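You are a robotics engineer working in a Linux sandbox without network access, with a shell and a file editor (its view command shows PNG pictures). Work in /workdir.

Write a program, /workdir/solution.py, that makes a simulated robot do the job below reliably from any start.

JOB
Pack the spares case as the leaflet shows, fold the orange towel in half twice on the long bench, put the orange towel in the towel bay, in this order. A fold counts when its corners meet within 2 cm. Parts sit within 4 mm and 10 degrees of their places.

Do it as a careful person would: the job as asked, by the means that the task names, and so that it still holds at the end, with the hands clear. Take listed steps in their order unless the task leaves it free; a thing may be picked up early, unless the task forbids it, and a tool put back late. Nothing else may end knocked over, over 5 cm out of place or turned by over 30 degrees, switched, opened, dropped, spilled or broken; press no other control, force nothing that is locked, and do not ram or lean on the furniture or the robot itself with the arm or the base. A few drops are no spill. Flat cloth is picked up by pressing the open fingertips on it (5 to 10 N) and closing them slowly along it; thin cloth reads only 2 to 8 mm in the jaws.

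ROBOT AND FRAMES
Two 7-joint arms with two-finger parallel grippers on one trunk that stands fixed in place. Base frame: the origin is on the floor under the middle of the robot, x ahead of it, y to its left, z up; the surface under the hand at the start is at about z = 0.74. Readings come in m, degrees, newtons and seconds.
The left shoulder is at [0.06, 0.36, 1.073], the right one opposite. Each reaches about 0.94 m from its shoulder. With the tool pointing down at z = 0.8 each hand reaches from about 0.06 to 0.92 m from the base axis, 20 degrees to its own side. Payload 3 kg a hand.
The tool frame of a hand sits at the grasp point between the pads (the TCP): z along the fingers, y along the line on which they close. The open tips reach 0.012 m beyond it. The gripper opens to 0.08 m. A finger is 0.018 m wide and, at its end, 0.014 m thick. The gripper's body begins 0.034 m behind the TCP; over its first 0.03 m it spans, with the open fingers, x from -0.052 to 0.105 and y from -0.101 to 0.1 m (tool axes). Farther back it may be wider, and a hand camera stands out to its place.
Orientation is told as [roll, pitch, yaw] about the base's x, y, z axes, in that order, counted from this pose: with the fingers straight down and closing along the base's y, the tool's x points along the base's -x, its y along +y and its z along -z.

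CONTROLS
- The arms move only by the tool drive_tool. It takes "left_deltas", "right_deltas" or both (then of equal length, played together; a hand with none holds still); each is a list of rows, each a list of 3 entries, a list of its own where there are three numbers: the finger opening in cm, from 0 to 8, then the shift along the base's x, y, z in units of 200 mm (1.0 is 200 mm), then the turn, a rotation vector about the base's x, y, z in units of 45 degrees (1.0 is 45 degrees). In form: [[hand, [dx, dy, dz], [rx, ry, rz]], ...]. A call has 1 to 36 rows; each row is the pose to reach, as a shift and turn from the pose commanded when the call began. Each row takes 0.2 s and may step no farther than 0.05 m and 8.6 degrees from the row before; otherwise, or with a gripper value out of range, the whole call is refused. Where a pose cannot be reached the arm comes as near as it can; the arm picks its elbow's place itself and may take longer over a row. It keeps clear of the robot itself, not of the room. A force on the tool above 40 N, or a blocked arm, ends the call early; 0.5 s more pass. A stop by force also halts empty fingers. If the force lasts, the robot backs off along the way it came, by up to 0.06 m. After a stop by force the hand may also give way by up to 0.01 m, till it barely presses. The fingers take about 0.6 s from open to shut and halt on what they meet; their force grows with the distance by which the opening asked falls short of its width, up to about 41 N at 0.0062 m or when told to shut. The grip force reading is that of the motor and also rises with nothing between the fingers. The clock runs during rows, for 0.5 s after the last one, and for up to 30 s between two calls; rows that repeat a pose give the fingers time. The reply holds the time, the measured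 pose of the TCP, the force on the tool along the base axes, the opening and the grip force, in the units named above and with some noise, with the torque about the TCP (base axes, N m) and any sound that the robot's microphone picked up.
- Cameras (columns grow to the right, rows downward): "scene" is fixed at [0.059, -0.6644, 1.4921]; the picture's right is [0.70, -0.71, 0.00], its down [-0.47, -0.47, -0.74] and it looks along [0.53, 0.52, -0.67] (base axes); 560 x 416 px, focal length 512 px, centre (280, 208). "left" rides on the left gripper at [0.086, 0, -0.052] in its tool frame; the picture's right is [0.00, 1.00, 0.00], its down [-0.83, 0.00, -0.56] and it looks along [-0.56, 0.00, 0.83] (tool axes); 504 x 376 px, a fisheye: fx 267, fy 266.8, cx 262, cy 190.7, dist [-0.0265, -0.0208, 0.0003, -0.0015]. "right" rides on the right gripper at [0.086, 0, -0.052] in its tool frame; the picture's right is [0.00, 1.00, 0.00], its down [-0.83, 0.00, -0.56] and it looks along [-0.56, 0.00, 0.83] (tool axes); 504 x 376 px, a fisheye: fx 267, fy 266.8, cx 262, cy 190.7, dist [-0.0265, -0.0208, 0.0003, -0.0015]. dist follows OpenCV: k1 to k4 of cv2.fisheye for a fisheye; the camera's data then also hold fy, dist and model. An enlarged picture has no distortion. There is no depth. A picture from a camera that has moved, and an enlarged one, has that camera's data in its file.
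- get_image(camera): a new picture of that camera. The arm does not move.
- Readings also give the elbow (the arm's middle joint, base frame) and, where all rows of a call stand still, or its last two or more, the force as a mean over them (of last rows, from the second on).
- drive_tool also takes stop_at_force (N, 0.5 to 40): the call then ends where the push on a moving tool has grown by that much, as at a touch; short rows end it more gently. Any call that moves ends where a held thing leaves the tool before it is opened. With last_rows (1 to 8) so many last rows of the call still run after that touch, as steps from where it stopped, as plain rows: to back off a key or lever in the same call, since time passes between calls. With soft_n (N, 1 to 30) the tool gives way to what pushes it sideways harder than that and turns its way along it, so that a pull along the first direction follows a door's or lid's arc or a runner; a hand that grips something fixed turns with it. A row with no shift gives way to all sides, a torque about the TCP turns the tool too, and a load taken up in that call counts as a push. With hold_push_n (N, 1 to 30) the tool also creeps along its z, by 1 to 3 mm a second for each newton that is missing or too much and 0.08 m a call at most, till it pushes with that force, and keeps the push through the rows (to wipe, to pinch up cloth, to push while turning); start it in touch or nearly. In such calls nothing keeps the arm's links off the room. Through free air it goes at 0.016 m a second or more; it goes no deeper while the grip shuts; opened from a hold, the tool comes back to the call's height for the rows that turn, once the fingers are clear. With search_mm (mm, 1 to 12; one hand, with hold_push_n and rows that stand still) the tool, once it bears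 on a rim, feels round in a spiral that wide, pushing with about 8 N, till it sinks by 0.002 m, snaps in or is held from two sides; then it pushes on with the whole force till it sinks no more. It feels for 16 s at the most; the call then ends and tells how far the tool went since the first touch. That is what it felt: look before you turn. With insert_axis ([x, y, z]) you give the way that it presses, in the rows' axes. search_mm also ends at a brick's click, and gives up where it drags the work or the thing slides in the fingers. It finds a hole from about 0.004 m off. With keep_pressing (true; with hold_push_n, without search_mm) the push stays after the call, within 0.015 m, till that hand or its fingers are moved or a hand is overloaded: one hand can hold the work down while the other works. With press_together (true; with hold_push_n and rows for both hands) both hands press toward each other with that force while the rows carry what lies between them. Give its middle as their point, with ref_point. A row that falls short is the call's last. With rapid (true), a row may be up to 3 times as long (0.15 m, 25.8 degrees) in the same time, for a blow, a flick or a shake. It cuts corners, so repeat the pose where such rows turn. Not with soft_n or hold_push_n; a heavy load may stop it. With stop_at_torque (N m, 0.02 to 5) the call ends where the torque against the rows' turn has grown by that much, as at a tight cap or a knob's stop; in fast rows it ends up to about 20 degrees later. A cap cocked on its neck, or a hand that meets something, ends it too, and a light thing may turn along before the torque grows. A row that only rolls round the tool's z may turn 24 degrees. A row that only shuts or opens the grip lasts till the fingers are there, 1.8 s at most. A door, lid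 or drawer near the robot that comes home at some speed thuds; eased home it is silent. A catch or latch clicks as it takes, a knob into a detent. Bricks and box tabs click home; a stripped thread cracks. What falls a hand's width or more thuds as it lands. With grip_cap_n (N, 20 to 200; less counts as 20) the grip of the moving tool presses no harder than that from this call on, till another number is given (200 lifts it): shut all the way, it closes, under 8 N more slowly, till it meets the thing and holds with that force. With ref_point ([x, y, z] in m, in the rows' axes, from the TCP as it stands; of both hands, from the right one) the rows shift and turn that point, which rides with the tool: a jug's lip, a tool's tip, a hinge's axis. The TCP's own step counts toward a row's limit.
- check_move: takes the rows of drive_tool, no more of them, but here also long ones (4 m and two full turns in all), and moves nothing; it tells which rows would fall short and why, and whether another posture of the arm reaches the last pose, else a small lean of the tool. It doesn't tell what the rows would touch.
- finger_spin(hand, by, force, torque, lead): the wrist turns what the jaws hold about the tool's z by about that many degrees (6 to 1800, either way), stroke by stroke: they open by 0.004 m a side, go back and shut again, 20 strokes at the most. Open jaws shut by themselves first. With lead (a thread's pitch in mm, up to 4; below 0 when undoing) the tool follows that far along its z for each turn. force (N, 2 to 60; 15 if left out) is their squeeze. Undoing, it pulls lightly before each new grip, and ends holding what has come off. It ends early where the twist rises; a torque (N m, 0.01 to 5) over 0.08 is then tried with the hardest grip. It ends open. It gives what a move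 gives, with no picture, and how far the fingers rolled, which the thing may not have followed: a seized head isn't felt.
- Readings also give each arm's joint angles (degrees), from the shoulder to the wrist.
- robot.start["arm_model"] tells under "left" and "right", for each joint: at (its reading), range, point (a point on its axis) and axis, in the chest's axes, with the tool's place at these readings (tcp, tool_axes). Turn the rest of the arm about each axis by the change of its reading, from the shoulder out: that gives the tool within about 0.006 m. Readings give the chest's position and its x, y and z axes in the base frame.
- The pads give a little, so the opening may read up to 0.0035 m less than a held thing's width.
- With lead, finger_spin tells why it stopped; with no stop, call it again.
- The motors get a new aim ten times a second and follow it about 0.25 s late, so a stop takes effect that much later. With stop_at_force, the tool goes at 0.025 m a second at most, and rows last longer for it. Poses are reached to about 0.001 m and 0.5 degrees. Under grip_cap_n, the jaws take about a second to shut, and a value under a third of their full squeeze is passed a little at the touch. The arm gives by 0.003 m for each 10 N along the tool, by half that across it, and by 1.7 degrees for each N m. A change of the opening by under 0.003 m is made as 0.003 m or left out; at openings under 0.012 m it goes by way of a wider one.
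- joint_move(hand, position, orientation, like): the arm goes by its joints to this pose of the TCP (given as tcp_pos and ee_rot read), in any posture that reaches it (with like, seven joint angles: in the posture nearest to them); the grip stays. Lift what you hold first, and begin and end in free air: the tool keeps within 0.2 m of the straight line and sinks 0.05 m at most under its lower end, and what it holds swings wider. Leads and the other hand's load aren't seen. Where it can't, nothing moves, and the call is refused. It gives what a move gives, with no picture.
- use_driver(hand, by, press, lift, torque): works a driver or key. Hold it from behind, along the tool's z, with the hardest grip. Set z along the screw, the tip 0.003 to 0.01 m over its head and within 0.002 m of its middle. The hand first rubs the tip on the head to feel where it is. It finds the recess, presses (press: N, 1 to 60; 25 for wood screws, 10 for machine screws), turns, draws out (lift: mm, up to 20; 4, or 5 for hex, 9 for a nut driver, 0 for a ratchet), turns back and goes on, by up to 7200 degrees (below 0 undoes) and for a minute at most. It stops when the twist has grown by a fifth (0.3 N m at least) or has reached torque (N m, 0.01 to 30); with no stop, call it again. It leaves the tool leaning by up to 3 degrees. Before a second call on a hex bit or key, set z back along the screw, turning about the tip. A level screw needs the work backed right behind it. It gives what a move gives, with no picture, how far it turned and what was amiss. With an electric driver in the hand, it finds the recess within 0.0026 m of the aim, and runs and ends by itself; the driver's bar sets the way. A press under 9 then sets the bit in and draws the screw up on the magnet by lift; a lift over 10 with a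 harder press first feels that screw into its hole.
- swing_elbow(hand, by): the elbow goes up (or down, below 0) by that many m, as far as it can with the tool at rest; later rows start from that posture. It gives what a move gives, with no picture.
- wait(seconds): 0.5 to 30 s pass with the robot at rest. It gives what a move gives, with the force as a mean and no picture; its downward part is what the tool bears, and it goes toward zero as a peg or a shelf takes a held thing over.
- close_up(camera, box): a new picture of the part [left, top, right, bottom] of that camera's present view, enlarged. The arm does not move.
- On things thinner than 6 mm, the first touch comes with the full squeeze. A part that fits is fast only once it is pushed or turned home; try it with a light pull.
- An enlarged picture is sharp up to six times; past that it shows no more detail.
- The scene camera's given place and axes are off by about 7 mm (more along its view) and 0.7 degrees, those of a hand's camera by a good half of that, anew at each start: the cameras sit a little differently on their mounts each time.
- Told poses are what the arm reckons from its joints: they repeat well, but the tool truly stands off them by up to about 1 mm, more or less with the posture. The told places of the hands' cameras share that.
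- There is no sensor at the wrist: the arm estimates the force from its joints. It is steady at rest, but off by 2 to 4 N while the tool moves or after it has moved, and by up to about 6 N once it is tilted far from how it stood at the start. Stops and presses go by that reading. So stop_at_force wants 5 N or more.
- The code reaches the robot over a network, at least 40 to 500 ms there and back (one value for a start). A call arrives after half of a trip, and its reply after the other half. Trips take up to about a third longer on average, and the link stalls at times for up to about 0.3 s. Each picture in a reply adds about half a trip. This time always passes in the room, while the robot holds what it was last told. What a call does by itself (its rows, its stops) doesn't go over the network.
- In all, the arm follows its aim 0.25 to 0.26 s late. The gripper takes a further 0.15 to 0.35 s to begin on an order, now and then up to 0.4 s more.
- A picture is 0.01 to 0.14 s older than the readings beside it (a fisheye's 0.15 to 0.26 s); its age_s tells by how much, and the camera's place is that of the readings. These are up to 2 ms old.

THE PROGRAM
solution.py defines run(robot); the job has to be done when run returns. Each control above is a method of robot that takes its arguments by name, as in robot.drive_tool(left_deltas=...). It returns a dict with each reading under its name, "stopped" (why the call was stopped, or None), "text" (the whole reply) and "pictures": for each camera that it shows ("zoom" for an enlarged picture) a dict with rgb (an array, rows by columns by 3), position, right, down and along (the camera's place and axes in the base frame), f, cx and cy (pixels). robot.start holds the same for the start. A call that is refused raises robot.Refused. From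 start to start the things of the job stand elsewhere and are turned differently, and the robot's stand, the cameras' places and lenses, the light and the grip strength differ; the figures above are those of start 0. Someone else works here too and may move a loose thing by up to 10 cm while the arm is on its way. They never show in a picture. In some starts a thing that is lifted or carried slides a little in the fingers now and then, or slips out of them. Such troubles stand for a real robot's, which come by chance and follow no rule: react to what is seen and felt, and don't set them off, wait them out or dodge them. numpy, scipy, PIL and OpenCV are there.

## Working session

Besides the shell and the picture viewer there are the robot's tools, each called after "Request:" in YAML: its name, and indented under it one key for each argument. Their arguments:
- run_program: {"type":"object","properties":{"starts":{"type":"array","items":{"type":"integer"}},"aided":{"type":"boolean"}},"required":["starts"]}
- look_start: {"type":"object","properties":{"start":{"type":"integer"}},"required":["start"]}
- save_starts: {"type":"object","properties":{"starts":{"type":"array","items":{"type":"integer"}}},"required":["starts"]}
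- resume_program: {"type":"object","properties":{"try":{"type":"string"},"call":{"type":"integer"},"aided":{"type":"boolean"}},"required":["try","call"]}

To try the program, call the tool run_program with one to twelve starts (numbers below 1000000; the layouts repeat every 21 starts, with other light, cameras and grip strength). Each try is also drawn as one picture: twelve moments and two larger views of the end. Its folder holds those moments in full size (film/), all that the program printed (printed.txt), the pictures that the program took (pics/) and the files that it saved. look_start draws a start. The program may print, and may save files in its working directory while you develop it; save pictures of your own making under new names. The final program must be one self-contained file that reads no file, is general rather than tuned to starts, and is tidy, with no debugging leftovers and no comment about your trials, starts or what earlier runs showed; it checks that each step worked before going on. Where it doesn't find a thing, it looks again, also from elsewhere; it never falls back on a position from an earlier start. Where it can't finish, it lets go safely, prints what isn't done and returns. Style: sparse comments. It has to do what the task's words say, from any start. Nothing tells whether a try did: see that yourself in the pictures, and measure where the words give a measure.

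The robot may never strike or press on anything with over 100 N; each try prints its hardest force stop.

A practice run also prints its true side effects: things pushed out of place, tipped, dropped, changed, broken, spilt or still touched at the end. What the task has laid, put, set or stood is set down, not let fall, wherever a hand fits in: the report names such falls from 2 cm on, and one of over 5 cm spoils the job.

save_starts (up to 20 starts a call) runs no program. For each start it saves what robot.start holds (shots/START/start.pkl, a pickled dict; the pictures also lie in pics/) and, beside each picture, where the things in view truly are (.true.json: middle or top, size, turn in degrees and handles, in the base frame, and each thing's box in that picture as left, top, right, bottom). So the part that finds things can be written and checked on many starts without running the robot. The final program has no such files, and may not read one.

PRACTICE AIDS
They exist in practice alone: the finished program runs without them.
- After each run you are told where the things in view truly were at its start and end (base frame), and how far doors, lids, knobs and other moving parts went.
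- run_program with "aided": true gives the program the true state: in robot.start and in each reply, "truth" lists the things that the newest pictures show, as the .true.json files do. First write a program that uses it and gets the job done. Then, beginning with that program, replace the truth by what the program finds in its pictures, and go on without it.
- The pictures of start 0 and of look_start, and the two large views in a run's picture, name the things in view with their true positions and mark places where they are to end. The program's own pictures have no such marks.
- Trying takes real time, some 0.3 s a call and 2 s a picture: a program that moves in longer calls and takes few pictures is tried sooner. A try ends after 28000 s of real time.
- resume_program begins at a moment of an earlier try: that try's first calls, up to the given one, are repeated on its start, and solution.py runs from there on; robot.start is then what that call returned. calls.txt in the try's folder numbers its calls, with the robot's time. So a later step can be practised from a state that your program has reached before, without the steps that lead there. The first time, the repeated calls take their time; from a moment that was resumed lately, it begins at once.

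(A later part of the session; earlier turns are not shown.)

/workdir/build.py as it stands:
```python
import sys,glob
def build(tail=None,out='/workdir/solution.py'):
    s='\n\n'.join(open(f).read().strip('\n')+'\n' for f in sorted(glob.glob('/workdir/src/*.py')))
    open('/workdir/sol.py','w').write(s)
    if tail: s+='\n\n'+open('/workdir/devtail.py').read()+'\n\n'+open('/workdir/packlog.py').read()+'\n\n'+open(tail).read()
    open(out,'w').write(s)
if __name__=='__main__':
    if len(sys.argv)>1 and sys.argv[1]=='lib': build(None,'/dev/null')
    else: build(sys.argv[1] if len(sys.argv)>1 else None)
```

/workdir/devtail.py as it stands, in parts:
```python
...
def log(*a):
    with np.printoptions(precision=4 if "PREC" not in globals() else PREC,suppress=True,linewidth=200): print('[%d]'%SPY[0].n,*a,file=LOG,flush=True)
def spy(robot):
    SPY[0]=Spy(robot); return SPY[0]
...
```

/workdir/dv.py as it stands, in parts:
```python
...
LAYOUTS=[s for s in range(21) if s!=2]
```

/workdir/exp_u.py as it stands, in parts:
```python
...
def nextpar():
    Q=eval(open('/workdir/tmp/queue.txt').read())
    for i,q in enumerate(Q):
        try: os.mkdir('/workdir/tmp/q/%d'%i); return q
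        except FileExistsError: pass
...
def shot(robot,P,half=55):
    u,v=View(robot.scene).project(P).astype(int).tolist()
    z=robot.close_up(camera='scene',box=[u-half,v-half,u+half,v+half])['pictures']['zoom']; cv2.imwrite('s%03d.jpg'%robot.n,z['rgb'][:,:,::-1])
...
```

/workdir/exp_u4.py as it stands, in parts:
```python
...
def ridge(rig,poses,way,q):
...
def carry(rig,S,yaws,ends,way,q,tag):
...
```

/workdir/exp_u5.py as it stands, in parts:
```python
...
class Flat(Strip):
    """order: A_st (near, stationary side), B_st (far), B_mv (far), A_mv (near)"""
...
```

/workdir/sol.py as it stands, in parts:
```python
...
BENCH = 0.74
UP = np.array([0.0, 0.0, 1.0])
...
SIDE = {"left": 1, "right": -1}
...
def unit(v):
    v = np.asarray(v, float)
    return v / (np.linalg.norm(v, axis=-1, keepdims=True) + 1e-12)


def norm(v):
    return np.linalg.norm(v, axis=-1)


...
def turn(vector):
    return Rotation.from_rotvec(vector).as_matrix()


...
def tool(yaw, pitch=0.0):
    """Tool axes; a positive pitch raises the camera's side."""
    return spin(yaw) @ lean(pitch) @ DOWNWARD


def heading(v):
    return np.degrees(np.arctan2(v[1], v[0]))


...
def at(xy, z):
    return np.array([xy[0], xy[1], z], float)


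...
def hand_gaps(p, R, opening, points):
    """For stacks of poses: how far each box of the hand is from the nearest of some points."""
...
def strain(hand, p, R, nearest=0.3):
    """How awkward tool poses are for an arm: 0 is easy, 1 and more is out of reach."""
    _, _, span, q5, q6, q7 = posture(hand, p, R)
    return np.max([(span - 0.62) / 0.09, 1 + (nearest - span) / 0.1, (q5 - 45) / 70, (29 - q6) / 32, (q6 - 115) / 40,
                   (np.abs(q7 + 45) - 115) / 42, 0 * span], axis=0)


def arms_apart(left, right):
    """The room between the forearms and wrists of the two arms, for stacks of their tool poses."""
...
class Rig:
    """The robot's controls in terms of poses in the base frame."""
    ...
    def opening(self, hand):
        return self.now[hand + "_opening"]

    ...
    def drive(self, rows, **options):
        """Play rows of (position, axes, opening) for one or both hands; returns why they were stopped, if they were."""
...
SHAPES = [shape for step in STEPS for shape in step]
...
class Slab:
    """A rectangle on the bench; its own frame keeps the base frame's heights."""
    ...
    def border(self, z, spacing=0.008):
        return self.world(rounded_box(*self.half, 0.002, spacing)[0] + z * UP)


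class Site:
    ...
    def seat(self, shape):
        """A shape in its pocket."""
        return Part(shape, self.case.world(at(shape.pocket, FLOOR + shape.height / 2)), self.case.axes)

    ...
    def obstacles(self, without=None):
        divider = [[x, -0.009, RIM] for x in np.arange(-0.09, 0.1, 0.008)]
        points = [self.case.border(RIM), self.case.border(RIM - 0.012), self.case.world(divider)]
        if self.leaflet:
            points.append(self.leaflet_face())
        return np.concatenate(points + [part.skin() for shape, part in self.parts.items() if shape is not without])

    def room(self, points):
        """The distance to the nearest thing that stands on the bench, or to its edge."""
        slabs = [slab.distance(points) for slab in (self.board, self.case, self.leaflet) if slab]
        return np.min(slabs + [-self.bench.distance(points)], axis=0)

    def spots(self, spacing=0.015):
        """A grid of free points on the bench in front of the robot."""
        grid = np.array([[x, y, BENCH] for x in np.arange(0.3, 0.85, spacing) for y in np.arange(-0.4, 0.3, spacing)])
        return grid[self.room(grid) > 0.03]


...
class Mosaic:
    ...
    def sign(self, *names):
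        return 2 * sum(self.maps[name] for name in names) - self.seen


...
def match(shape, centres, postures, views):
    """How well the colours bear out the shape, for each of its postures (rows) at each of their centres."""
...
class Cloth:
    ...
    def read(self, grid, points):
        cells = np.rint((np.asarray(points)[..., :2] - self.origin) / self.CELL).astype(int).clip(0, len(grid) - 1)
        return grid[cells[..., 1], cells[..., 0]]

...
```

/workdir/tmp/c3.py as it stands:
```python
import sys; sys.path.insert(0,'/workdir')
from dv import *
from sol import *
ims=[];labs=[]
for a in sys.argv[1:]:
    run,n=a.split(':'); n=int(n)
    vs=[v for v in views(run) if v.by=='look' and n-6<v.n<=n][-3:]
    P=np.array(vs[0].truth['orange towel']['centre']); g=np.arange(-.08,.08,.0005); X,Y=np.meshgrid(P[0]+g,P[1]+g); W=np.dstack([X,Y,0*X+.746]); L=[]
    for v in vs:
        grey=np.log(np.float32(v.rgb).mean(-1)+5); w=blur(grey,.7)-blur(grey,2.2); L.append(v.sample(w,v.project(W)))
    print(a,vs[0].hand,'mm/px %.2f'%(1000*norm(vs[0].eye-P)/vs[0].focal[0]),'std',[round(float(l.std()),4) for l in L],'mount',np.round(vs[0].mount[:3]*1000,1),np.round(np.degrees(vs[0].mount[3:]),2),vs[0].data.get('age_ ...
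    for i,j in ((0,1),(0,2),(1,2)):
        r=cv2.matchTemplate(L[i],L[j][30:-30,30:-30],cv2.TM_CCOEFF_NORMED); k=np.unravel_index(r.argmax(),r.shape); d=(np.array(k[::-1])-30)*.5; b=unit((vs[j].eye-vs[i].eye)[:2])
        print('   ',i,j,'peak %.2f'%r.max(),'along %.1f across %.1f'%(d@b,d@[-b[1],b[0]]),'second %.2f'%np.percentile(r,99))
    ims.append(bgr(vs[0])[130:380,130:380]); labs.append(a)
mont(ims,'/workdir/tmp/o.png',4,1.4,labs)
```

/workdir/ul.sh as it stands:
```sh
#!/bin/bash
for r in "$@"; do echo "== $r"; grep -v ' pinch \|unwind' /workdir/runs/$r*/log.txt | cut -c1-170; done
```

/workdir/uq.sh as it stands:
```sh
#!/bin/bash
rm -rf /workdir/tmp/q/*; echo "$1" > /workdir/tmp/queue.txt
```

```bash
cd /workdir && ls runs | tail -12 && ./ul.sh 063 064 065 066 067 && cat dv.py mont.py
```

```text
058_start8
059_start10
059_start15
059_start8
060_start9
061_start9
062_start9
063_start9
064_start9
065_start9
066_start9
067_start9
== 063
[4] {'short': 0.04}
[6] start (0 0 3) (0 2 10) (-276 1 13) (-276 2 3) MAX 276 None
[11]  shut (-9 1 3) (-9 2 9) (-231 -2 15) (-228 -6 5) MAX 222 [0.0081, 0.0084]
[13]  pinched (-3 0 3) (-3 1 9) (-216 -2 39) (-215 -6 29) MAX 212 [0.0078, 0.0078]
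[13]    tips rel tcp [[ -2.  20.  -3.]
 [ -1.  16. -13.]]
[15]  laid None (-3 1 3) (-4 2 10) (-45 -3 43) (-52 -7 32) MAX 49 [0.0073, 0.0076]
[18] END (-3 1 3) (-4 3 9) (18 0 18) (-5 -4 27) MAX 23 [0.0502, 0.0497]
== 064
[4] {'w': 0.07, 'in2': 0.03, 'roll0': -6, 'short': 0.045, 'open': 0.06}
[6] start (0 0 3) (0 2 10) (-276 1 13) (-276 2 3) MAX 276 None
[11]  shut (-3 -1 3) (-3 0 9) (-225 -2 14) (-223 -4 7) MAX 222 [0.0103, 0.0081]
[13]  pinched (-2 -1 3) (-2 -1 9) (-210 -1 40) (-207 -3 32) MAX 208 [0.0086, 0.0081]
[13]    tips rel tcp [[ -5.  22.  -2.]
 [ -3.  20. -10.]]
[15]  laid None (-3 0 3) (-3 1 10) (-49 -3 44) (-55 -4 35) MAX 51 [0.0081, 0.0078]
[18] END (-3 0 3) (-3 1 8) (20 -2 17) (-2 -5 27) MAX 23 [0.0602, 0.0605]
== 065
[4] {}
[6] start (0 0 3) (0 2 10) (-276 1 13) (-276 2 3) MAX 276 None
[12]  pinched (-3 1 3) (-4 2 9) (-217 -3 40) (-215 -5 32) MAX 213 [0.0081, 0.0078]
[14]  hang0 (4 -19 36) (17 5 55) (-23 -3 287) (-22 -5 278) MAX 41 [0.0078, 0.0076]
[15]   SHORT through [('left', 'row 6: the arm would meet the other arm; short by 0.004 m and 10.0 degrees')]
[15] STOP out of reach
[16]  hang (-33 -19 31) (-9 1 45) (-12 -2 284) (-20 -4 275) MAX 31 [0.0073, 0.0073]
[18]   SHORT through [('right', 'row 13: joint 5 at its end (1 is at the shoulder); short by 0.003 m and 0.0 degrees')]
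[18] STOP out of reach
[19]  half (-63 -14 3) (-8 -3 3) (-143 -1 111) (-154 -3 105) MAX 146 [0.007, 0.0073]
[22]  laid (-65 -14 3) (-7 -2 3) (-86 -10 42) (-93 -12 32) MAX 86 [0.007, 0.007]
[25] END (-65 -14 3) (-6 -2 3) (-29 -11 34) (-57 -12 33) MAX 60 [0.0497, 0.0505]
== 066
[3] {'pics': 1}
[5] start (0 0 3) (0 2 10) (-276 1 13) (-276 2 3) MAX 276 None
[5] hand left -74.98163936884934
[10]  pinched (-4 1 3) (-5 2 9) (-241 -11 36) (-240 -12 29) MAX 237 [0.0081, 0.0799]
[13]  laid None (-4 1 3) (-5 2 9) (-74 -5 49) (-77 -4 43) MAX 72 [0.0076, 0.0799]
[17] END (-4 1 3) (-5 2 9) (5 -6 16) (-20 0 26) MAX 25 [0.0497, 0.0799]
== 067
[3] {'pics': 1} {}
[5] start (0 0 5) (7 -267 5) (-270 -270 6) (-272 0 4) MAX 386 None
[12]  pinched (1 0 4) (-4 -221 40) (-266 -224 31) (-273 -1 3) MAX 348 [0.0143, 0.0067]
[14]  laid None (1 1 4) (0 -59 46) (-260 -57 41) (-273 -2 4) MAX 278 [0.0054, 0.0067]
[18] F1 (0 3 3) (14 5 9) (-260 13 3) (-274 -2 4) MAX 288 [0.0505, 0.05]
[19] hand right 1.0531126323238078
[25]  pinched (3 2 3) (17 4 9) (-245 7 42) (-245 -27 24) MAX 263 [0.0505, 0.007]
[27]  laid None (4 2 3) (18 4 9) (-8 16 40) (-69 -15 50) MAX 88 [0.0505, 0.0067]
[30] END (4 2 3) (18 4 10) (1 17 15) (-3 2 22) MAX 21 [0.0505, 0.0505]
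import pickle, glob, cv2, numpy as np
from mont import mont
import sol
def folder(run): return run if run.startswith('/') else sorted(glob.glob('/workdir/runs/'+run+'*'),key=len)[0]
def views(run):
    run=folder(run)
    out=[]; f=open(run+'/views.pkl','rb')
    while True:
        try: r=pickle.load(f)
        except EOFError: break
        d=r['data']; d['rgb']=cv2.imdecode(d['rgb'],1); v=sol.View(d,r['mount'])
        v.mount=r['mount']; v.hand,v.tool,v.opening,v.n,v.truth,v.by,v.aim,v.radius=r['hand'],r['tool'],r['opening'],r['n'],r['truth'],r['by'],r['centre'],r['radius']
        out.append(v)
    return out
def bgr(v): return np.ascontiguousarray(v.rgb[:,:,::-1])
def shape_of(name): return [s for s in sol.SHAPES if name.endswith(s.name)][0]
def overlay(part,v,size=200,half=None,draw=True):
    d=sol.norm(v.eye-part.centre); half=half or max(part.shape.height/2,part.shape.radius)*1.25+.004; h=v.focal[0]*half/d
    u=v.project(part.centre); k=size/2/h
    im=cv2.warpAffine(bgr(v),np.array([[k,0,size/2-k*u[0]],[0,k,size/2-k*u[1]]]),(size,size),flags=cv2.INTER_CUBIC)
    if draw:
      P,_=part.outline(v.eye)
      for q in (v.project(part.world(P))-u)*k+size/2: cv2.circle(im,(int(q[0]*16),int(q[1]*16)),10,(0,255,0) if part.shape.key!='green' else (0,0,255),-1,cv2.LINE_AA,4)
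    return im
def calibrated(s,run='010'):
    V=views(f'/workdir/runs/{run}_start{s}')
    for h,ks in (('left',(2,4,6)),('right',(3,5,7))):
        m,_=sol.fit_mount([V[k] for k in ks])
        for v in V:
            if v.hand==h: v.remount(m); sol.hide_hand(v); v.mount=m
    return V
def topview(v,P=None,half=.24,size=300,marks=True):
    P=v.aim if P is None else P; g=np.linspace(half,-half,size); X,Y=np.meshgrid(P[0]+g,P[1]+g,indexing='ij')
    im=np.ascontiguousarray(v.sample(bgr(v),v.project(np.dstack([X,Y,0*X+.746]))))
    if marks and 'orange towel' in v.truth:
        for k,c in enumerate(v.truth['orange towel']['own_corners']):
            q=v.eye+(c-v.eye)*(v.eye[2]-.746)/(v.eye[2]-c[2]); cv2.circle(im,(int((P[1]+half-q[1])/2/half*size),int((P[0]+half-q[0])/2/half*size)),3,(0,255,0) if c[2]<.746 else (255,0,0),1)
    return im
def clothpic(c,v,size=400,half=.24):
    im=topview(v,c.centre,half,size); P=c.centre
    px=lambda q: (int((P[1]+half-q[1])/2/half*size),int((P[0]+half-q[0])/2/half*size))
    g=np.linspace(half,-half,size); X,Y=np.meshgrid(P[0]+g,P[1]+g,indexing='ij'); W=np.dstack([X,Y])
    H=cv2.applyColorMap(np.uint8((c.read(c.height,W)/.03).clip(0,1)*255),cv2.COLORMAP_JET)*c.read(c.mask,W)[...,None]
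    for k in c.corners:
        for w,l in zip(k.ways,k.lengths): cv2.line(H,px(k.point),px(k.point+w*l),(255,255,255) if k.score>.3 else (110,110,110),1)
        cv2.putText(H,'%.2f'%k.score,px(k.point-.02*k.inward+[0,.02,0]),0,.4,(255,255,255),1)
    cv2.putText(H,'%.4f %s'%(c.area,c.whole),(3,12),0,.4,(255,255,255),1)
    return np.hstack([im,H])
def cloths(run,by='look'):
    V=[v for v in views(run) if v.by==by]
    for v in V: sol.hide_hand(v)
    return [(sol.Cloth(V[i:i+3],V[i].aim,.0042*{.24:1,.27:1,.2:2}.get(V[i].radius,4)),V[i+2]) for i in range(0,len(V)-2,3)]
def tsite(T):
    S=lambda n,half,k='centre': sol.Slab(T[n][k],T[n]['yaw'],half) if n in T else None
    return sol.Site(S('long bench',sol.BENCH_HALF,'top'),S('spares board',sol.BOARD_HALF),S('yellow spares case',sol.CASE_HALF),S('spares leaflet',sol.LEAFLET_HALF),{})

def surveyed(run):
    V=views(run); M={}
    for h in sol.SIDE:
        M[h],sup=sol.fit_mount([v for v in V[:6] if v.hand==h])
        for v in V:
            if v.hand==h: v.remount(M[h]); sol.hide_hand(v); v.sup=sup
    return V,M

def dataset(s):
    run,site,M=pickle.load(open('/workdir/tmp/sites.pkl','rb'))[s]; V=views(run)
    for v in V: v.remount(M[v.hand]); sol.hide_hand(v)
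    return V,site,V[-1].truth
def tpart(T,sh): return [t for n,t in T.items() if n.endswith(sh.name)][0]
LAYOUTS=[s for s in range(21) if s!=2]
import sys, cv2, numpy as np
def mont(files, out, cols=3, scale=1.0, labels=None):
    ims=[cv2.imread(f) if isinstance(f,str) else f for f in files]
    h=max(i.shape[0] for i in ims); w=max(i.shape[1] for i in ims)
    rows=(len(ims)+cols-1)//cols
    M=np.zeros((rows*h,cols*w,3),np.uint8)
    for k,i in enumerate(ims):
        i=i.copy()
        if labels: cv2.putText(i,str(labels[k]),(3,15),0,0.5,(0,255,255),1)
        M[k//cols*h:k//cols*h+i.shape[0],k%cols*w:k%cols*w+i.shape[1]]=i
    if scale!=1: M=cv2.resize(M,None,fx=scale,fy=scale,interpolation=cv2.INTER_AREA if scale<1 else cv2.INTER_CUBIC)
    cv2.imwrite(out,M)
if __name__=='__main__':
    mont(sys.argv[4:],sys.argv[1],int(sys.argv[2]),float(sys.argv[3]),[f.split('/')[-1] for f in sys.argv[4:]])
```

```bash
cd /workdir && ls runs/067_start9 runs/067_start9/film | head -60; python3 mont.py tmp/o.png 3 0.9 runs/067_start9/s*.jpg
```

```text
runs/067_start9:
calls.txt
drive.txt
film
film.png
log.txt
parts.pkl
pics
printed.txt
s015.jpg
s019.jpg
s031.jpg
solution.py
views.pkl

runs/067_start9/film:
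00_0s.png
01_20s.png
02_57s.png
03_81s.png
04_108s.png
05_132s.png
06_176s.png
07_211s.png
08_257s.png
09_277s.png
10_305s.png
11_312s.png
```

View /workdir/tmp/o.png

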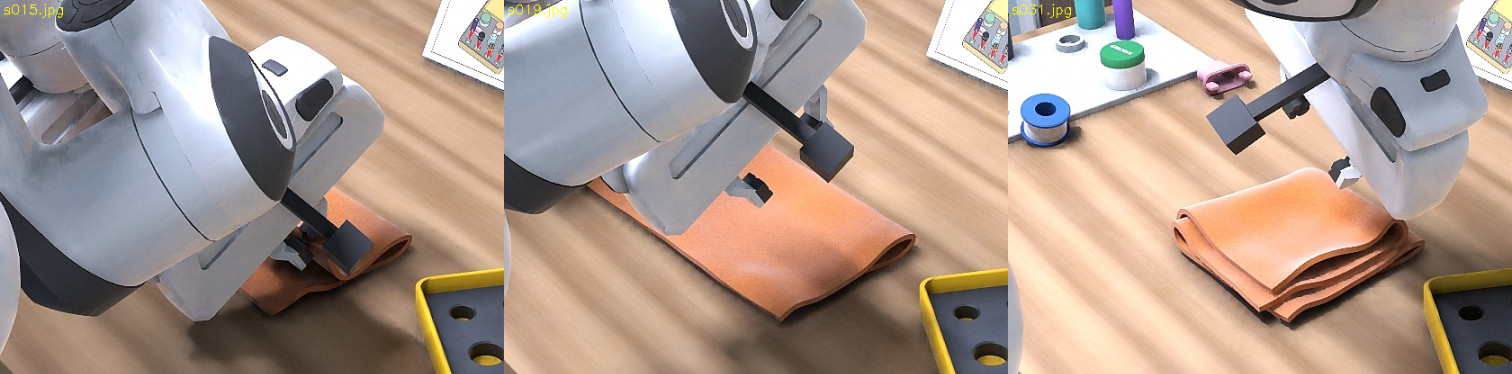

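```bash
cd /workdir && cat > exp_u6.py <<'EOF'
exec(open('/workdir/exp_u5.py').read())
def cyc(rig,S,q,fwd,rng):
    C=cs(S.robot)[S.order]; C=np.array([at(c,BENCH) for c in C]); lat=unit(C[1]-C[2]); i=q['inset']
    way=np.cross(UP,lat); way*=np.sign(way@S.side)*(1 if fwd else -1)
    A=[C[0]-i*lat,C[3]+i*lat]; B=[C[1]-i*lat,C[2]+i*lat]
    goal=[a+(.065 if fwd else .277)*way for a in A]
    hands=dict(zip(SIDE,sorted((0,1),key=lambda k:-B[k][1]))); yaws={h:heading(-lat if k==0 else lat) for h,k in hands.items()}
    J={h:rng.uniform(-.003,.003) for h in SIDE}
    ridge(rig,{h:(B[k]+(q['in2']-.002+J[h])*way+.018*UP,turn(np.radians(q['roll0'])*np.cross(UP,way))@tool(yaws[h])) for h,k in hands.items()},way,q)
    g0=[rig.opening(h) for h in SIDE]; m=q['in2']+q['w']/2
    class Q: st=staticmethod(lambda *a: None)
    carry(rig,Q,yaws,{h:goal[k]+(.002-m+.005-J[h])*way+q['z']*UP for h,k in hands.items()},way,q,'')
    C=cs(S.robot)[S.order]; E={h:(C[1+k]-goal[k])@way*1000 for h,k in hands.items()}; Lt={h:((C[1+k]-B[k])@lat*1000-(i*1000 if k==0 else -i*1000)) for h,k in hands.items()}
    log('FWD' if fwd else 'back',' '.join('%s g%.1f j%.0f e%.0f lat%.0f z%.0f'%(h[0],g*1000,J[h]*1000,E[h],Lt[h],(C[1+hands[h]][2]-BENCH)*1000) for h,g in zip(SIDE,g0)),'A moved',((C[[0,3]]-np.array(A))@way*1000).round())
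    return max(map(abs,E.values()))<35
def run(robot):
    robot=spy(robot); rig=Rig(robot); rng=np.random.default_rng()
    ds=nextpar(); S=Flat(robot,-1)
    for d in ds:
        log(d); q={**D0,**dict(inset=.03,z=.036,roll0=-3,dip=-5,press=8),**d}
        if not (cyc(rig,S,q,True,rng) and cyc(rig,S,q,False,rng)): shot(robot,S.o-.137*S.way-.1*S.side,100); break
EOF
./uq.sh "[[dict(w=.04,in2=.037,roll0=0,dip=0)]*4,[dict(w=.05,in2=.022)]*4,[dict(w=.04,in2=.022,roll0=0,dip=0)]*4]"; python3 build.py exp_u6.py
```

```text
(no output)
```

Request:
resume_program:
  try: "042_start9"
  call: 109
  aided: true

```text
start 9: the program ran to its end; ended at 281 s after 16 calls; force stops 0; side effects: none; picture: runs/068_start9/film.png
truly, at the start (base frame, m): yellow spares case middle [0.558, -0.391, 0.755], turned 151.0 degrees; green grease pot middle [0.566, 0.243, 0.764], turned -78.0 degrees; orange seal pot middle [0.381, 0.262, 0.768], turned 109.0 degrees; blue line spool middle [0.468, 0.208, 0.758], turned 162.0 degrees; teal defog bottle middle [0.602, 0.368, 0.782], turned -58.0 degrees; marker beacon middle [0.501, 0.358, 0.779], turned -4.0 degrees; black valve stopper middle [0.367, 0.369, 0.763], turned -6.0 degrees; brass valve insert middle [0.429, 0.359, 0.76], turned 31.0 degrees; pink mouthpiece middle [0.636, 0.189, 0.751], turned -3.0 degrees; purple torch battery middle [0.614, 0.323, 0.78], turned -50.0 degrees; inflator nipple middle [0.319, 0.325, 0.748], turned 18.0 degrees; orange towel middle [0.592, 0.026, 0.762], its own corners [[0.563, -0.016, 0.743], [0.512, 0.073, 0.743], [0.547, 0.085, 0.785], [0.673, -0.084, 0.743]], 29% lying open; long bench top [0.699, -0.54, 0.74], turned -90.0 degrees; towel bay top [0.519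, -0.463, 0.745], turned 151.0 degrees; spares board middle [0.498, 0.3, 0.748], turned -90.0 degrees
truly, at the end (base frame, m): yellow spares case middle [0.558, -0.391, 0.755], turned 151.0 degrees; green grease pot middle [0.566, 0.243, 0.764], turned -78.0 degrees; orange seal pot middle [0.381, 0.262, 0.768], turned 109.0 degrees; blue line spool middle [0.468, 0.208, 0.758], turned 162.0 degrees; teal defog bottle middle [0.602, 0.368, 0.782], turned -58.0 degrees; marker beacon middle [0.501, 0.358, 0.779], turned -4.0 degrees; black valve stopper middle [0.367, 0.369, 0.763], turned -6.0 degrees; brass valve insert middle [0.429, 0.359, 0.76], turned 31.0 degrees; pink mouthpiece middle [0.636, 0.189, 0.751], turned -3.0 degrees; purple torch battery middle [0.614, 0.323, 0.78], turned -50.0 degrees; inflator nipple middle [0.319, 0.325, 0.748], turned 18.0 degrees; orange towel middle [0.503, 0.006, 0.748], its own corners [[0.413, 0.136, 0.769], [0.47, 0.144, 0.743], [0.47, -0.13, 0.743], [0.482, -0.127, 0.756]], 51% lying open; long bench top [0.699, -0.54, 0.74], turned -90.0 degrees; towel bay top [0.519, -0.463, 0.745], turned 151.0 degrees; spares board middle [0.498, 0.3, 0.748], turned -90.0 degrees
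```

```bash
cd /workdir; ./ul.sh 068
```

```text
== 068
[4] {'w': 0.04, 'in2': 0.037, 'roll0': 0, 'dip': 0}
[15] FWD l g4.3 j-0 e-10 lat7 z29 r g4.1 j-0 e-74 lat-7 z16 A moved [ 3. -2.]
```

Request:
resume_program:
  try: "042_start9"
  call: 109
  aided: true

```text
start 9: the program ran to its end; ended at 452 s after 90 calls; force stops 0; side effects: none; picture: runs/069_start9/film.png
truly, at the start (base frame, m): yellow spares case middle [0.558, -0.391, 0.755], turned 151.0 degrees; green grease pot middle [0.566, 0.243, 0.764], turned -78.0 degrees; orange seal pot middle [0.381, 0.262, 0.768], turned 109.0 degrees; blue line spool middle [0.468, 0.208, 0.758], turned 162.0 degrees; teal defog bottle middle [0.602, 0.368, 0.782], turned -58.0 degrees; marker beacon middle [0.501, 0.358, 0.779], turned -4.0 degrees; black valve stopper middle [0.367, 0.369, 0.763], turned -6.0 degrees; brass valve insert middle [0.429, 0.359, 0.76], turned 31.0 degrees; pink mouthpiece middle [0.636, 0.189, 0.751], turned -3.0 degrees; purple torch battery middle [0.614, 0.323, 0.78], turned -50.0 degrees; inflator nipple middle [0.319, 0.325, 0.748], turned 18.0 degrees; orange towel middle [0.592, 0.026, 0.762], its own corners [[0.563, -0.016, 0.743], [0.512, 0.073, 0.743], [0.547, 0.085, 0.785], [0.673, -0.084, 0.743]], 29% lying open; long bench top [0.699, -0.54, 0.74], turned -90.0 degrees; towel bay top [0.519, -0.463, 0.745], turned 151.0 degrees; spares board middle [0.498, 0.3, 0.748], turned -90.0 degrees
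truly, at the end (base frame, m): yellow spares case middle [0.558, -0.391, 0.755], turned 151.0 degrees; green grease pot middle [0.566, 0.243, 0.764], turned -78.0 degrees; orange seal pot middle [0.381, 0.262, 0.768], turned 109.0 degrees; blue line spool middle [0.468, 0.208, 0.758], turned 162.0 degrees; teal defog bottle middle [0.602, 0.368, 0.782], turned -58.0 degrees; marker beacon middle [0.501, 0.358, 0.779], turned -4.0 degrees; black valve stopper middle [0.367, 0.369, 0.763], turned -6.0 degrees; brass valve insert middle [0.429, 0.359, 0.76], turned 31.0 degrees; pink mouthpiece middle [0.636, 0.189, 0.751], turned -3.0 degrees; purple torch battery middle [0.614, 0.323, 0.78], turned -50.0 degrees; inflator nipple middle [0.319, 0.325, 0.748], turned 18.0 degrees; orange towel middle [0.636, -0.002, 0.743], its own corners [[0.77, 0.138, 0.743], [0.499, 0.135, 0.743], [0.499, -0.141, 0.743], [0.776, -0.131, 0.743]], 100% lying open; long bench top [0.699, -0.54, 0.74], turned -90.0 degrees; towel bay top [0.519, -0.463, 0.745], turned 151.0 degrees; spares leaflet middle [0.94, -0.091, 0.873], turned -84.0 degrees; spares board middle [0.498, 0.3, 0.748], turned -90.0 degrees
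```

Request:
resume_program:
  try: "042_start9"
  call: 109
  aided: true

```text
start 9: the program ran to its end; ended at 419 s after 80 calls; force stops 2, the hardest at 40 N; side effects: none; picture: runs/070_start9/film.png
truly, at the start (base frame, m): yellow spares case middle [0.558, -0.391, 0.755], turned 151.0 degrees; green grease pot middle [0.566, 0.243, 0.764], turned -78.0 degrees; orange seal pot middle [0.381, 0.262, 0.768], turned 109.0 degrees; blue line spool middle [0.468, 0.208, 0.758], turned 162.0 degrees; teal defog bottle middle [0.602, 0.368, 0.782], turned -58.0 degrees; marker beacon middle [0.501, 0.358, 0.779], turned -4.0 degrees; black valve stopper middle [0.367, 0.369, 0.763], turned -6.0 degrees; brass valve insert middle [0.429, 0.359, 0.76], turned 31.0 degrees; pink mouthpiece middle [0.636, 0.189, 0.751], turned -3.0 degrees; purple torch battery middle [0.614, 0.323, 0.78], turned -50.0 degrees; inflator nipple middle [0.319, 0.325, 0.748], turned 18.0 degrees; orange towel middle [0.592, 0.026, 0.762], its own corners [[0.563, -0.016, 0.743], [0.512, 0.073, 0.743], [0.547, 0.085, 0.785], [0.673, -0.084, 0.743]], 29% lying open; long bench top [0.699, -0.54, 0.74], turned -90.0 degrees; towel bay top [0.519, -0.463, 0.745], turned 151.0 degrees; spares board middle [0.498, 0.3, 0.748], turned -90.0 degrees
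truly, at the end (base frame, m): yellow spares case middle [0.558, -0.391, 0.755], turned 151.0 degrees; green grease pot middle [0.566, 0.243, 0.764], turned -78.0 degrees; orange seal pot middle [0.381, 0.262, 0.768], turned 109.0 degrees; blue line spool middle [0.468, 0.208, 0.758], turned 162.0 degrees; teal defog bottle middle [0.602, 0.368, 0.782], turned -58.0 degrees; marker beacon middle [0.501, 0.358, 0.779], turned -4.0 degrees; black valve stopper middle [0.367, 0.369, 0.763], turned -6.0 degrees; brass valve insert middle [0.429, 0.359, 0.76], turned 31.0 degrees; pink mouthpiece middle [0.636, 0.189, 0.751], turned -3.0 degrees; purple torch battery middle [0.614, 0.323, 0.78], turned -50.0 degrees; inflator nipple middle [0.319, 0.325, 0.748], turned 18.0 degrees; orange towel middle [0.651, 0.023, 0.743], its own corners [[0.794, 0.151, 0.747], [0.52, 0.167, 0.743], [0.507, -0.109, 0.743], [0.781, -0.122, 0.746]], 100% lying open; long bench top [0.699, -0.54, 0.74], turned -90.0 degrees; towel bay top [0.519, -0.463, 0.745], turned 151.0 degrees; spares board middle [0.498, 0.3, 0.748], turned -90.0 degrees
```

```bash
cd /workdir; ./ul.sh 069 070
```

```text
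== 069
[4] {'w': 0.05, 'in2': 0.022}
[15] FWD l g4.3 j2 e-9 lat2 z3 r g3.8 j-1 e-9 lat-3 z5 A moved [ 1. -2.]
[23]   SHORT carry [('right', 'row 9: the arm is stretched; short by 0.005 m and 1.0 degrees')]
[24]   SHORT cyc [('right', 'row 1: the arm is stretched; short by 0.004 m and 1.0 degrees')]
[26] back l g4.6 j1 e4 lat1 z10 r g4.3 j-1 e6 lat2 z7 A moved [5. 8.]
[26] {'w': 0.05, 'in2': 0.022}
[35] FWD l g3.0 j-2 e-7 lat1 z3 r g4.1 j-1 e-14 lat3 z5 A moved [-6. -5.]
[43]   SHORT carry [('left', 'row 10: the arm is stretched; short by 0.009 m and 1.0 degrees'), ('right', 'row 10: the arm is stretched; short by 0.012 m and 2.0 degrees'
[44]   SHORT cyc [('left', 'row 1: the arm is stretched; short by 0.008 m and 2.0 degrees'), ('right', 'row 1: the arm is stretched; short by 0.012 m and 2.0 degrees')]
[46] back l g4.3 j-2 e1 lat2 z9 r g4.6 j0 e3 lat2 z8 A moved [2. 2.]
[46] {'w': 0.05, 'in2': 0.022}
[48]   SHORT gather [('right', 'row 1: the arm is stretched; short by 0.023 m and 0.0 degrees')]
[57] FWD l g5.1 j2 e-6 lat8 z6 r g4.3 j-0 e-11 lat6 z4 A moved [-8. -3.]
[65]   SHORT carry [('left', 'row 10: the arm is stretched; short by 0.012 m and 2.0 degrees'), ('right', 'row 10: the arm is stretched; short by 0.019 m and 2.0 degrees'
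[66]   SHORT cyc [('left', 'row 1: the arm is stretched; short by 0.012 m and 1.0 degrees'), ('right', 'row 1: the arm is stretched; short by 0.019 m and 2.0 degrees')]
[67]   SHORT carry [('right', 'row 2: the arm is stretched; short by 0.023 m and 1.0 degrees')]
[68] back l g3.2 j-0 e2 lat7 z3 r g4.6 j1 e-3 lat7 z10 A moved [-0.  3.]
[68] {'w': 0.05, 'in2': 0.022}
[70]   SHORT gather [('left', 'row 2: the arm is stretched; short by 0.011 m and 0.0 degrees')]
[79] FWD l g4.3 j2 e-9 lat-2 z6 r g4.6 j1 e-3 lat-1 z7 A moved [-5. -7.]
[87]   SHORT carry [('left', 'row 10: the arm is stretched; short by 0.025 m and 3.0 degrees'), ('right', 'row 10: the arm is stretched; short by 0.022 m and 3.0 degrees'
[88]   SHORT cyc [('left', 'row 1: the arm is stretched; short by 0.025 m and 3.0 degrees'), ('right', 'row 1: the arm is stretched; short by 0.021 m and 3.0 degrees')]
[89]   SHORT carry [('left', 'row 1: the arm is stretched; short by 0.012 m and 1.0 degrees'), ('right', 'row 1: the arm is stretched; short by 0.012 m and 1.0 degrees')]
[90] back l g4.3 j-3 e-5 lat-7 z3 r g3.2 j-2 e1 lat-12 z3 A moved [1. 1.]
== 070
[4] {'w': 0.04, 'in2': 0.022, 'roll0': 0, 'dip': 0}
[15] FWD l g4.3 j2 e10 lat5 z6 r g4.3 j2 e-8 lat3 z3 A moved [ 1. -5.]
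[23]   SHORT carry [('right', 'row 10: the arm is stretched; short by 0.015 m and 2.0 degrees')]
[24]   SHORT cyc [('right', 'row 1: the arm is stretched; short by 0.014 m and 2.0 degrees')]
[26] back l g4.3 j-1 e1 lat6 z10 r g4.6 j-2 e7 lat4 z8 A moved [8. 3.]
[26] {'w': 0.04, 'in2': 0.022, 'roll0': 0, 'dip': 0}
[28]   SHORT gather [('right', 'row 1: the arm is stretched; short by 0.022 m and 0.0 degrees')]
[37] FWD l g4.3 j2 e19 lat9 z7 r g3.8 j3 e14 lat6 z7 A moved [ -4. -19.]
[45]   SHORT carry [('left', 'row 10: the arm is stretched; short by 0.015 m and 2.0 degrees'), ('right', 'row 10: the arm is stretched; short by 0.022 m and 3.0 degrees'
[46]   SHORT cyc [('left', 'row 1: the arm is stretched; short by 0.014 m and 2.0 degrees'), ('right', 'row 1: the arm is stretched; short by 0.021 m and 3.0 degrees')]
[47]   SHORT carry [('right', 'row 2: the arm is stretched; short by 0.035 m and 1.0 degrees')]
[48] back l g4.1 j3 e4 lat-5 z7 r g4.6 j1 e17 lat-12 z7 A moved [18. 10.]
[48] {'w': 0.04, 'in2': 0.022, 'roll0': 0, 'dip': 0}
[50]   SHORT gather [('left', 'row 1: the arm is stretched; short by 0.011 m and 0.0 degrees')]
[59] FWD l g4.3 j-1 e-2 lat-1 z8 r g4.3 j-0 e-1 lat6 z10 A moved [-5. -7.]
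[67]   SHORT carry [('left', 'row 10: the arm is stretched; short by 0.032 m and 4.0 degrees'), ('right', 'row 10: the arm is stretched; short by 0.043 m and 5.0 degrees'
[68]   SHORT cyc [('left', 'row 1: the arm is stretched; short by 0.033 m and 4.0 degrees'), ('right', 'row 1: the arm is stretched; short by 0.042 m and 5.0 degrees')]
[69]   SHORT carry [('left', 'row 1: the arm is stretched; short by 0.023 m and 1.0 degrees'), ('right', 'row 1: the arm is stretched; short by 0.023 m and 2.0 degrees')]
[70] back l g4.3 j-0 e5 lat8 z7 r g4.6 j-2 e-2 lat7 z7 A moved [-0.  8.]
[70] {'w': 0.04, 'in2': 0.022, 'roll0': 0, 'dip': 0}
[73] STOP stopped in row 8 (left hand): the force on the tool passed its limit at 40 N (the readings are from after the stop); the commanded pose is now the measured one
[79] FWD l g0.0 j3 e-339 lat0 z7 r g0.0 j-0 e-339 lat1 z6 A moved [-0.  0.]
```

```bash
cd /workdir && cat > tmp/l1.py <<'EOF'
import re,glob,numpy as np,sys
sys.path.insert(0,'/workdir')
from sol import *
rows=[]
for d in sorted(glob.glob('/workdir/runs/0[45]*')):
    try: L=open(d+'/log.txt').read().split('\n'); D=open(d+'/drive.txt').read().split('\n')
    except: continue
    prev=0; seen=set()
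    for k,l in enumerate(L):
        m=re.match(r"\[(\d+)\]\s+pinch (\w+) \[\('l', \[([-\d.]+), ([-\d.]+)\], [\d.e-]+\), \('r', \[([-\d.]+), ([-\d.]+)\]",l)
        if m:
            n=int(m[1]); a=np.array([float(m[3]),float(m[4]),.758]); b=np.array([float(m[5]),float(m[6]),.758])
            if (round(a[0],2),round(a[1],2)) in seen: continue
            seen.add((round(a[0],2),round(a[1],2)))
            ev=[x for x in D if x and n-9<=int(x.split()[0])<=n+5]
            bad=[('F' if 'passed its limit' in x else 'M' if 'other arm' in x else 'B' if 'block' in x else 'S' if 'out of reach' in x else '') for x in ev]
            line=heading(a-b); pit=-10*(norm(a-b)<.15)
            ap=arms_apart((a,tool(line+180,pit)),(b,tool(line,pit)))
            rows.append((line,norm(a-b),d.split('/')[-1],m[2],''.join(bad),(a+b)[:2]/2,ap))
for r in sorted(rows,key=lambda r:r[0]):
    if not 50<r[0]<130 or r[4]: print('%4.0f span %.2f %s %s %s mid %s apart %.3f'%(r[0],r[1],r[2],r[3],r[4],r[5].round(2),r[6]))
print(len(rows))
EOF
python3 tmp/l1.py; python3 tmp/c3.py 059_start15:205 2>&1 | head
```

```text
   0 span 0.20 058_start10 False M mid [ 0.59 -0.03] apart -0.003
   4 span 0.23 058_start10 True  mid [ 0.54 -0.06] apart 0.034
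   5 span 0.23 058_start8 True  mid [ 0.55 -0.03] apart 0.030
   8 span 0.22 058_start10 True  mid [ 0.55 -0.04] apart 0.037
   8 span 0.23 058_start10 False M mid [ 0.59 -0.15] apart 0.052
  15 span 0.19 059_start8 False MMF mid [ 0.48 -0.01] apart 0.035
  20 span 0.14 058_start8 True SS mid [ 0.43 -0.11] apart 0.058
  27 span 0.18 058_start10 True M mid [ 0.59 -0.16] apart 0.052
  29 span 0.25 058_start10 True  mid [ 0.52 -0.11] apart 0.112
  37 span 0.17 059_start15 True  mid [0.59 0.09] apart 0.030
  41 span 0.23 059_start8 True  mid [ 0.58 -0.11] apart 0.116
  42 span 0.23 059_start15 True  mid [ 0.65 -0.04] apart 0.103
  43 span 0.21 059_start15 True  mid [ 0.66 -0.04] apart 0.090
  44 span 0.12 058_start10 True  mid [ 0.43 -0.04] apart -0.010
  44 span 0.23 059_start15 True  mid [ 0.61 -0.09] apart 0.110
  44 span 0.22 059_start15 True  mid [ 0.67 -0.04] apart 0.099
  45 span 0.12 059_start15 True M mid [ 0.6  -0.07] apart 0.055
  46 span 0.22 059_start15 True  mid [ 0.66 -0.04] apart 0.096
  47 span 0.20 059_start15 True F mid [ 0.64 -0.  ] apart 0.078
  47 span 0.22 059_start15 True  mid [ 0.67 -0.05] apart 0.098
  47 span 0.23 059_start15 True  mid [0.52 0.04] apart 0.103
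  86 span 0.23 058_start10 True MMM mid [ 0.57 -0.14] apart 0.124
  90 span 0.24 058_start10 True M mid [ 0.56 -0.13] apart 0.129
  90 span 0.24 058_start10 True M mid [ 0.58 -0.12] apart 0.128
  91 span 0.24 058_start10 True MMM mid [ 0.62 -0.12] apart 0.127
  96 span 0.11 058_start10 False M mid [ 0.62 -0.1 ] apart 0.050
 108 span 0.11 059_start15 True MM mid [0.69 0.1 ] apart 0.049
 109 span 0.09 058_start1 False M mid [ 0.66 -0.03] apart 0.028
 117 span 0.13 058_start8 False M mid [ 0.72 -0.14] apart 0.070
 134 span 0.11 059_start15 True  mid [0.67 0.1 ] apart 0.052
 138 span 0.19 058_start10 True  mid [ 0.55 -0.08] apart 0.062
 140 span 0.23 058_start10 True  mid [ 0.48 -0.16] apart 0.073
 143 span 0.23 059_start10 True  mid [ 0.51 -0.15] apart 0.073
 153 span 0.19 059_start8 False M mid [ 0.55 -0.11] apart 0.026
 165 span 0.24 058_start10 False M mid [ 0.49 -0.14] apart 0.036
 170 span 0.23 058_start10 False  mid [ 0.51 -0.07] apart 0.033
 170 span 0.25 058_start10 True  mid [ 0.49 -0.07] apart 0.048
55
059_start15:205 right mm/px 1.14 std [0.0073, 0.0073, 0.0067] mount [-4.2  0.2 -4.4] [ 0.04 -0.08 -0.23] 0.193
    0 1 peak 0.41 along 2.4 across 0.6 second 0.20
    0 2 peak 0.46 along 2.0 across 3.8 second 0.22
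    1 2 peak 0.47 along -1.0 across 1.5 second 0.22
```

```bash
cd /workdir && cp src/70_towel.py tmp/70_towel_old.py && cp src/60_cloth.py tmp/60_cloth_old.py && cat > tmp/fp1.py <<'EOF'
import sys,time; sys.path.insert(0,'/workdir')
from dv import *
from sol import *
import collections
Nip=collections.namedtuple('Nip','opening inset roll dip press height throw least')
SINGLE=Nip(.05,.022,-3,-5,8,.036,.042,.002); DOUBLE=Nip(.06,.025,-8,-11,12,.044,.033,.005)
def arc(nip,edge,goal,way,yaw,pitch):
    t=np.linspace(0,1,7)[:,None]
    spot=at(edge+nip.inset*way,BENCH+.018); shut=spot+(nip.opening/2-.005)*way
    start,end=shut+.012*way+.03*UP,at(goal-nip.throw*way,BENCH+nip.height)
    p=start+(.3-.3*np.cos(np.pi*t)+.4*t)*(end-start)+.062*np.sin(np.pi*t)*UP
    rolls=np.r_[nip.roll,nip.roll+nip.dip,nip.roll+t[:,0]*(30-nip.roll),30]
    return np.r_[[spot,shut],p,[end+.02*way+.01*UP]],turn(np.radians(rolls)[:,None]*np.cross(UP,way))@tool(yaw,pitch)
def cost(obs,hand,p,R):
    return np.maximum(strain(hand,p,R),1+(.006-hand_gaps(p,R,.05,obs).min(1))/.02).max()
def best(obs,hand,nip,edge,goal,way,yaws):
    return min((max(cost(obs,hand,*arc(nip,edge,goal,way,y,pt)),.4)+abs(pt)*.005,y,pt) for y in yaws for pt in (0,-12))
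def plan(obs,C):
    out=[]
    for k in range(4):
        a0,a1,b1,b0=np.roll(C,k,0); way=unit(a0+a1-b0-b1); lat=unit(b0-b1)
        if abs(lat[1])<.57: continue
        if lat[1]<0: a0,a1,b0,b1,lat=a1,a0,b1,b0,-lat
        c1=max(best(obs,h,SINGLE,b-.03*SIDE[h]*lat,a-.03*SIDE[h]*lat,way,[heading(-SIDE[h]*lat)])[0] for h,a,b in (('left',a0,b0),('right',a1,b1)))
        for st,mv in ((a0,a1),(a1,a0)):
            w=unit(st-mv); c2=min((best(obs,h,DOUBLE,mv-.06*way,st-.06*way,w,[heading(way),heading(-way)])[0],h) for h in SIDE)
            out.append((max(c1,c2[0]),c1,c2,round(heading(way)),round(heading(w))))
    return min(out)
for s in LAYOUTS:
    run,site,M=pickle.load(open('/workdir/tmp/sites.pkl','rb'))[s]
    site.parts={sh:site.seat(sh) for sh in SHAPES}; obs=site.obstacles(); t=time.time()
    sq=np.array([[-1,-1,0],[1,-1,0],[1,1,0],[-1,1,0]])*.1375@site.bench.axes.T
    bord=Slab([0,0],site.bench.yaw,(.1375,.1375)).border(0,.03)
    G=site.spots(.025); room=site.room(G[:,None]+bord).min(1); ok=(room>.012)&(G[:,0]<.64)&(G[:,0]>.45)
    res=sorted([(plan(obs,g+sq),g,r) for g,r in zip(G[ok],room[ok])],key=lambda r:r[0][0])
    print(s,'n',ok.sum(),'good',sum(r[0][0]<.85 for r in res),'maxroom %.3f'%room[ok].max() if ok.any() else '',[('%.2f %.2f %.2f %s %d %d'%(r[0][0],r[0][1],*r[0][2],*r[0][3:]),r[1][:2].round(2).tolist(),'%.3f'%r[2]) for r in res[:1]],'%.1fs'%(time.time()-t),flush=True)
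EOF
python3 tmp/fp1.py
```

```text
0 n 10 good 0 maxroom 0.027 [('0.95 0.85 0.95 right 0 -90', [0.5, -0.05], '0.023')] 0.8s
1 n 26 good 2 maxroom 0.061 [('0.85 0.85 0.40 right 0 -90', [0.53, -0.1], '0.022')] 2.6s
3 n 2 good 1 maxroom 0.014 [('0.81 0.81 0.40 left 0 90', [0.53, 0.05], '0.014')] 0.2s
4 n 0 good 0  [] 0.0s
5 n 30 good 0 maxroom 0.084 [('0.86 0.86 0.40 right 0 -90', [0.53, -0.1], '0.023')] 3.1s
6 n 30 good 2 maxroom 0.075 [('0.83 0.83 0.40 right 0 -90', [0.55, -0.07], '0.024')] 3.0s
7 n 20 good 5 maxroom 0.052 [('0.76 0.76 0.56 right 0 -90', [0.55, -0.02], '0.021')] 2.1s
8 n 20 good 0 maxroom 0.046 [('0.85 0.85 0.49 right 0 90', [0.53, -0.1], '0.022')] 2.0s
9 n 32 good 5 maxroom 0.056 [('0.77 0.77 0.56 left 0 90', [0.55, 0.03], '0.056')] 3.3s
10 n 16 good 0 maxroom 0.037 [('0.90 0.90 0.57 right 0 90', [0.55, -0.1], '0.022')] 1.6s
11 n 24 good 3 maxroom 0.048 [('0.81 0.81 0.70 left 0 90', [0.53, -0.05], '0.023')] 2.3s
12 n 8 good 0 maxroom 0.019 [('0.86 0.86 0.49 right 0 90', [0.53, -0.1], '0.017')] 0.6s
13 n 12 good 0 maxroom 0.035 [('0.95 0.76 0.95 left 0 90', [0.55, -0.02], '0.035')] 1.3s
14 n 21 good 0 maxroom 0.046 [('0.93 0.92 0.93 right 0 90', [0.53, -0.15], '0.021')] 2.2s
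15 n 7 good 0 maxroom 0.045 [('1.04 1.04 0.58 right -136 134', [0.58, 0.0], '0.024')] 1.5s
16 n 51 good 0 maxroom 0.096 [('0.85 0.85 0.40 right 0 -90', [0.53, -0.1], '0.023')] 5.1s
17 n 40 good 0 maxroom 0.071 [('0.85 0.85 0.40 right 0 -90', [0.53, -0.1], '0.021')] 3.9s
18 n 24 good 5 maxroom 0.048 [('0.81 0.81 0.40 right 0 -90', [0.53, -0.05], '0.023')] 2.4s
19 n 13 good 0 maxroom 0.037 [('0.93 0.87 0.93 right 0 -90', [0.53, -0.1], '0.037')] 1.3s
20 n 10 good 0 maxroom 0.028 [('1.00 1.00 0.89 right 0 90', [0.53, -0.17], '0.027')] 1.0s
```

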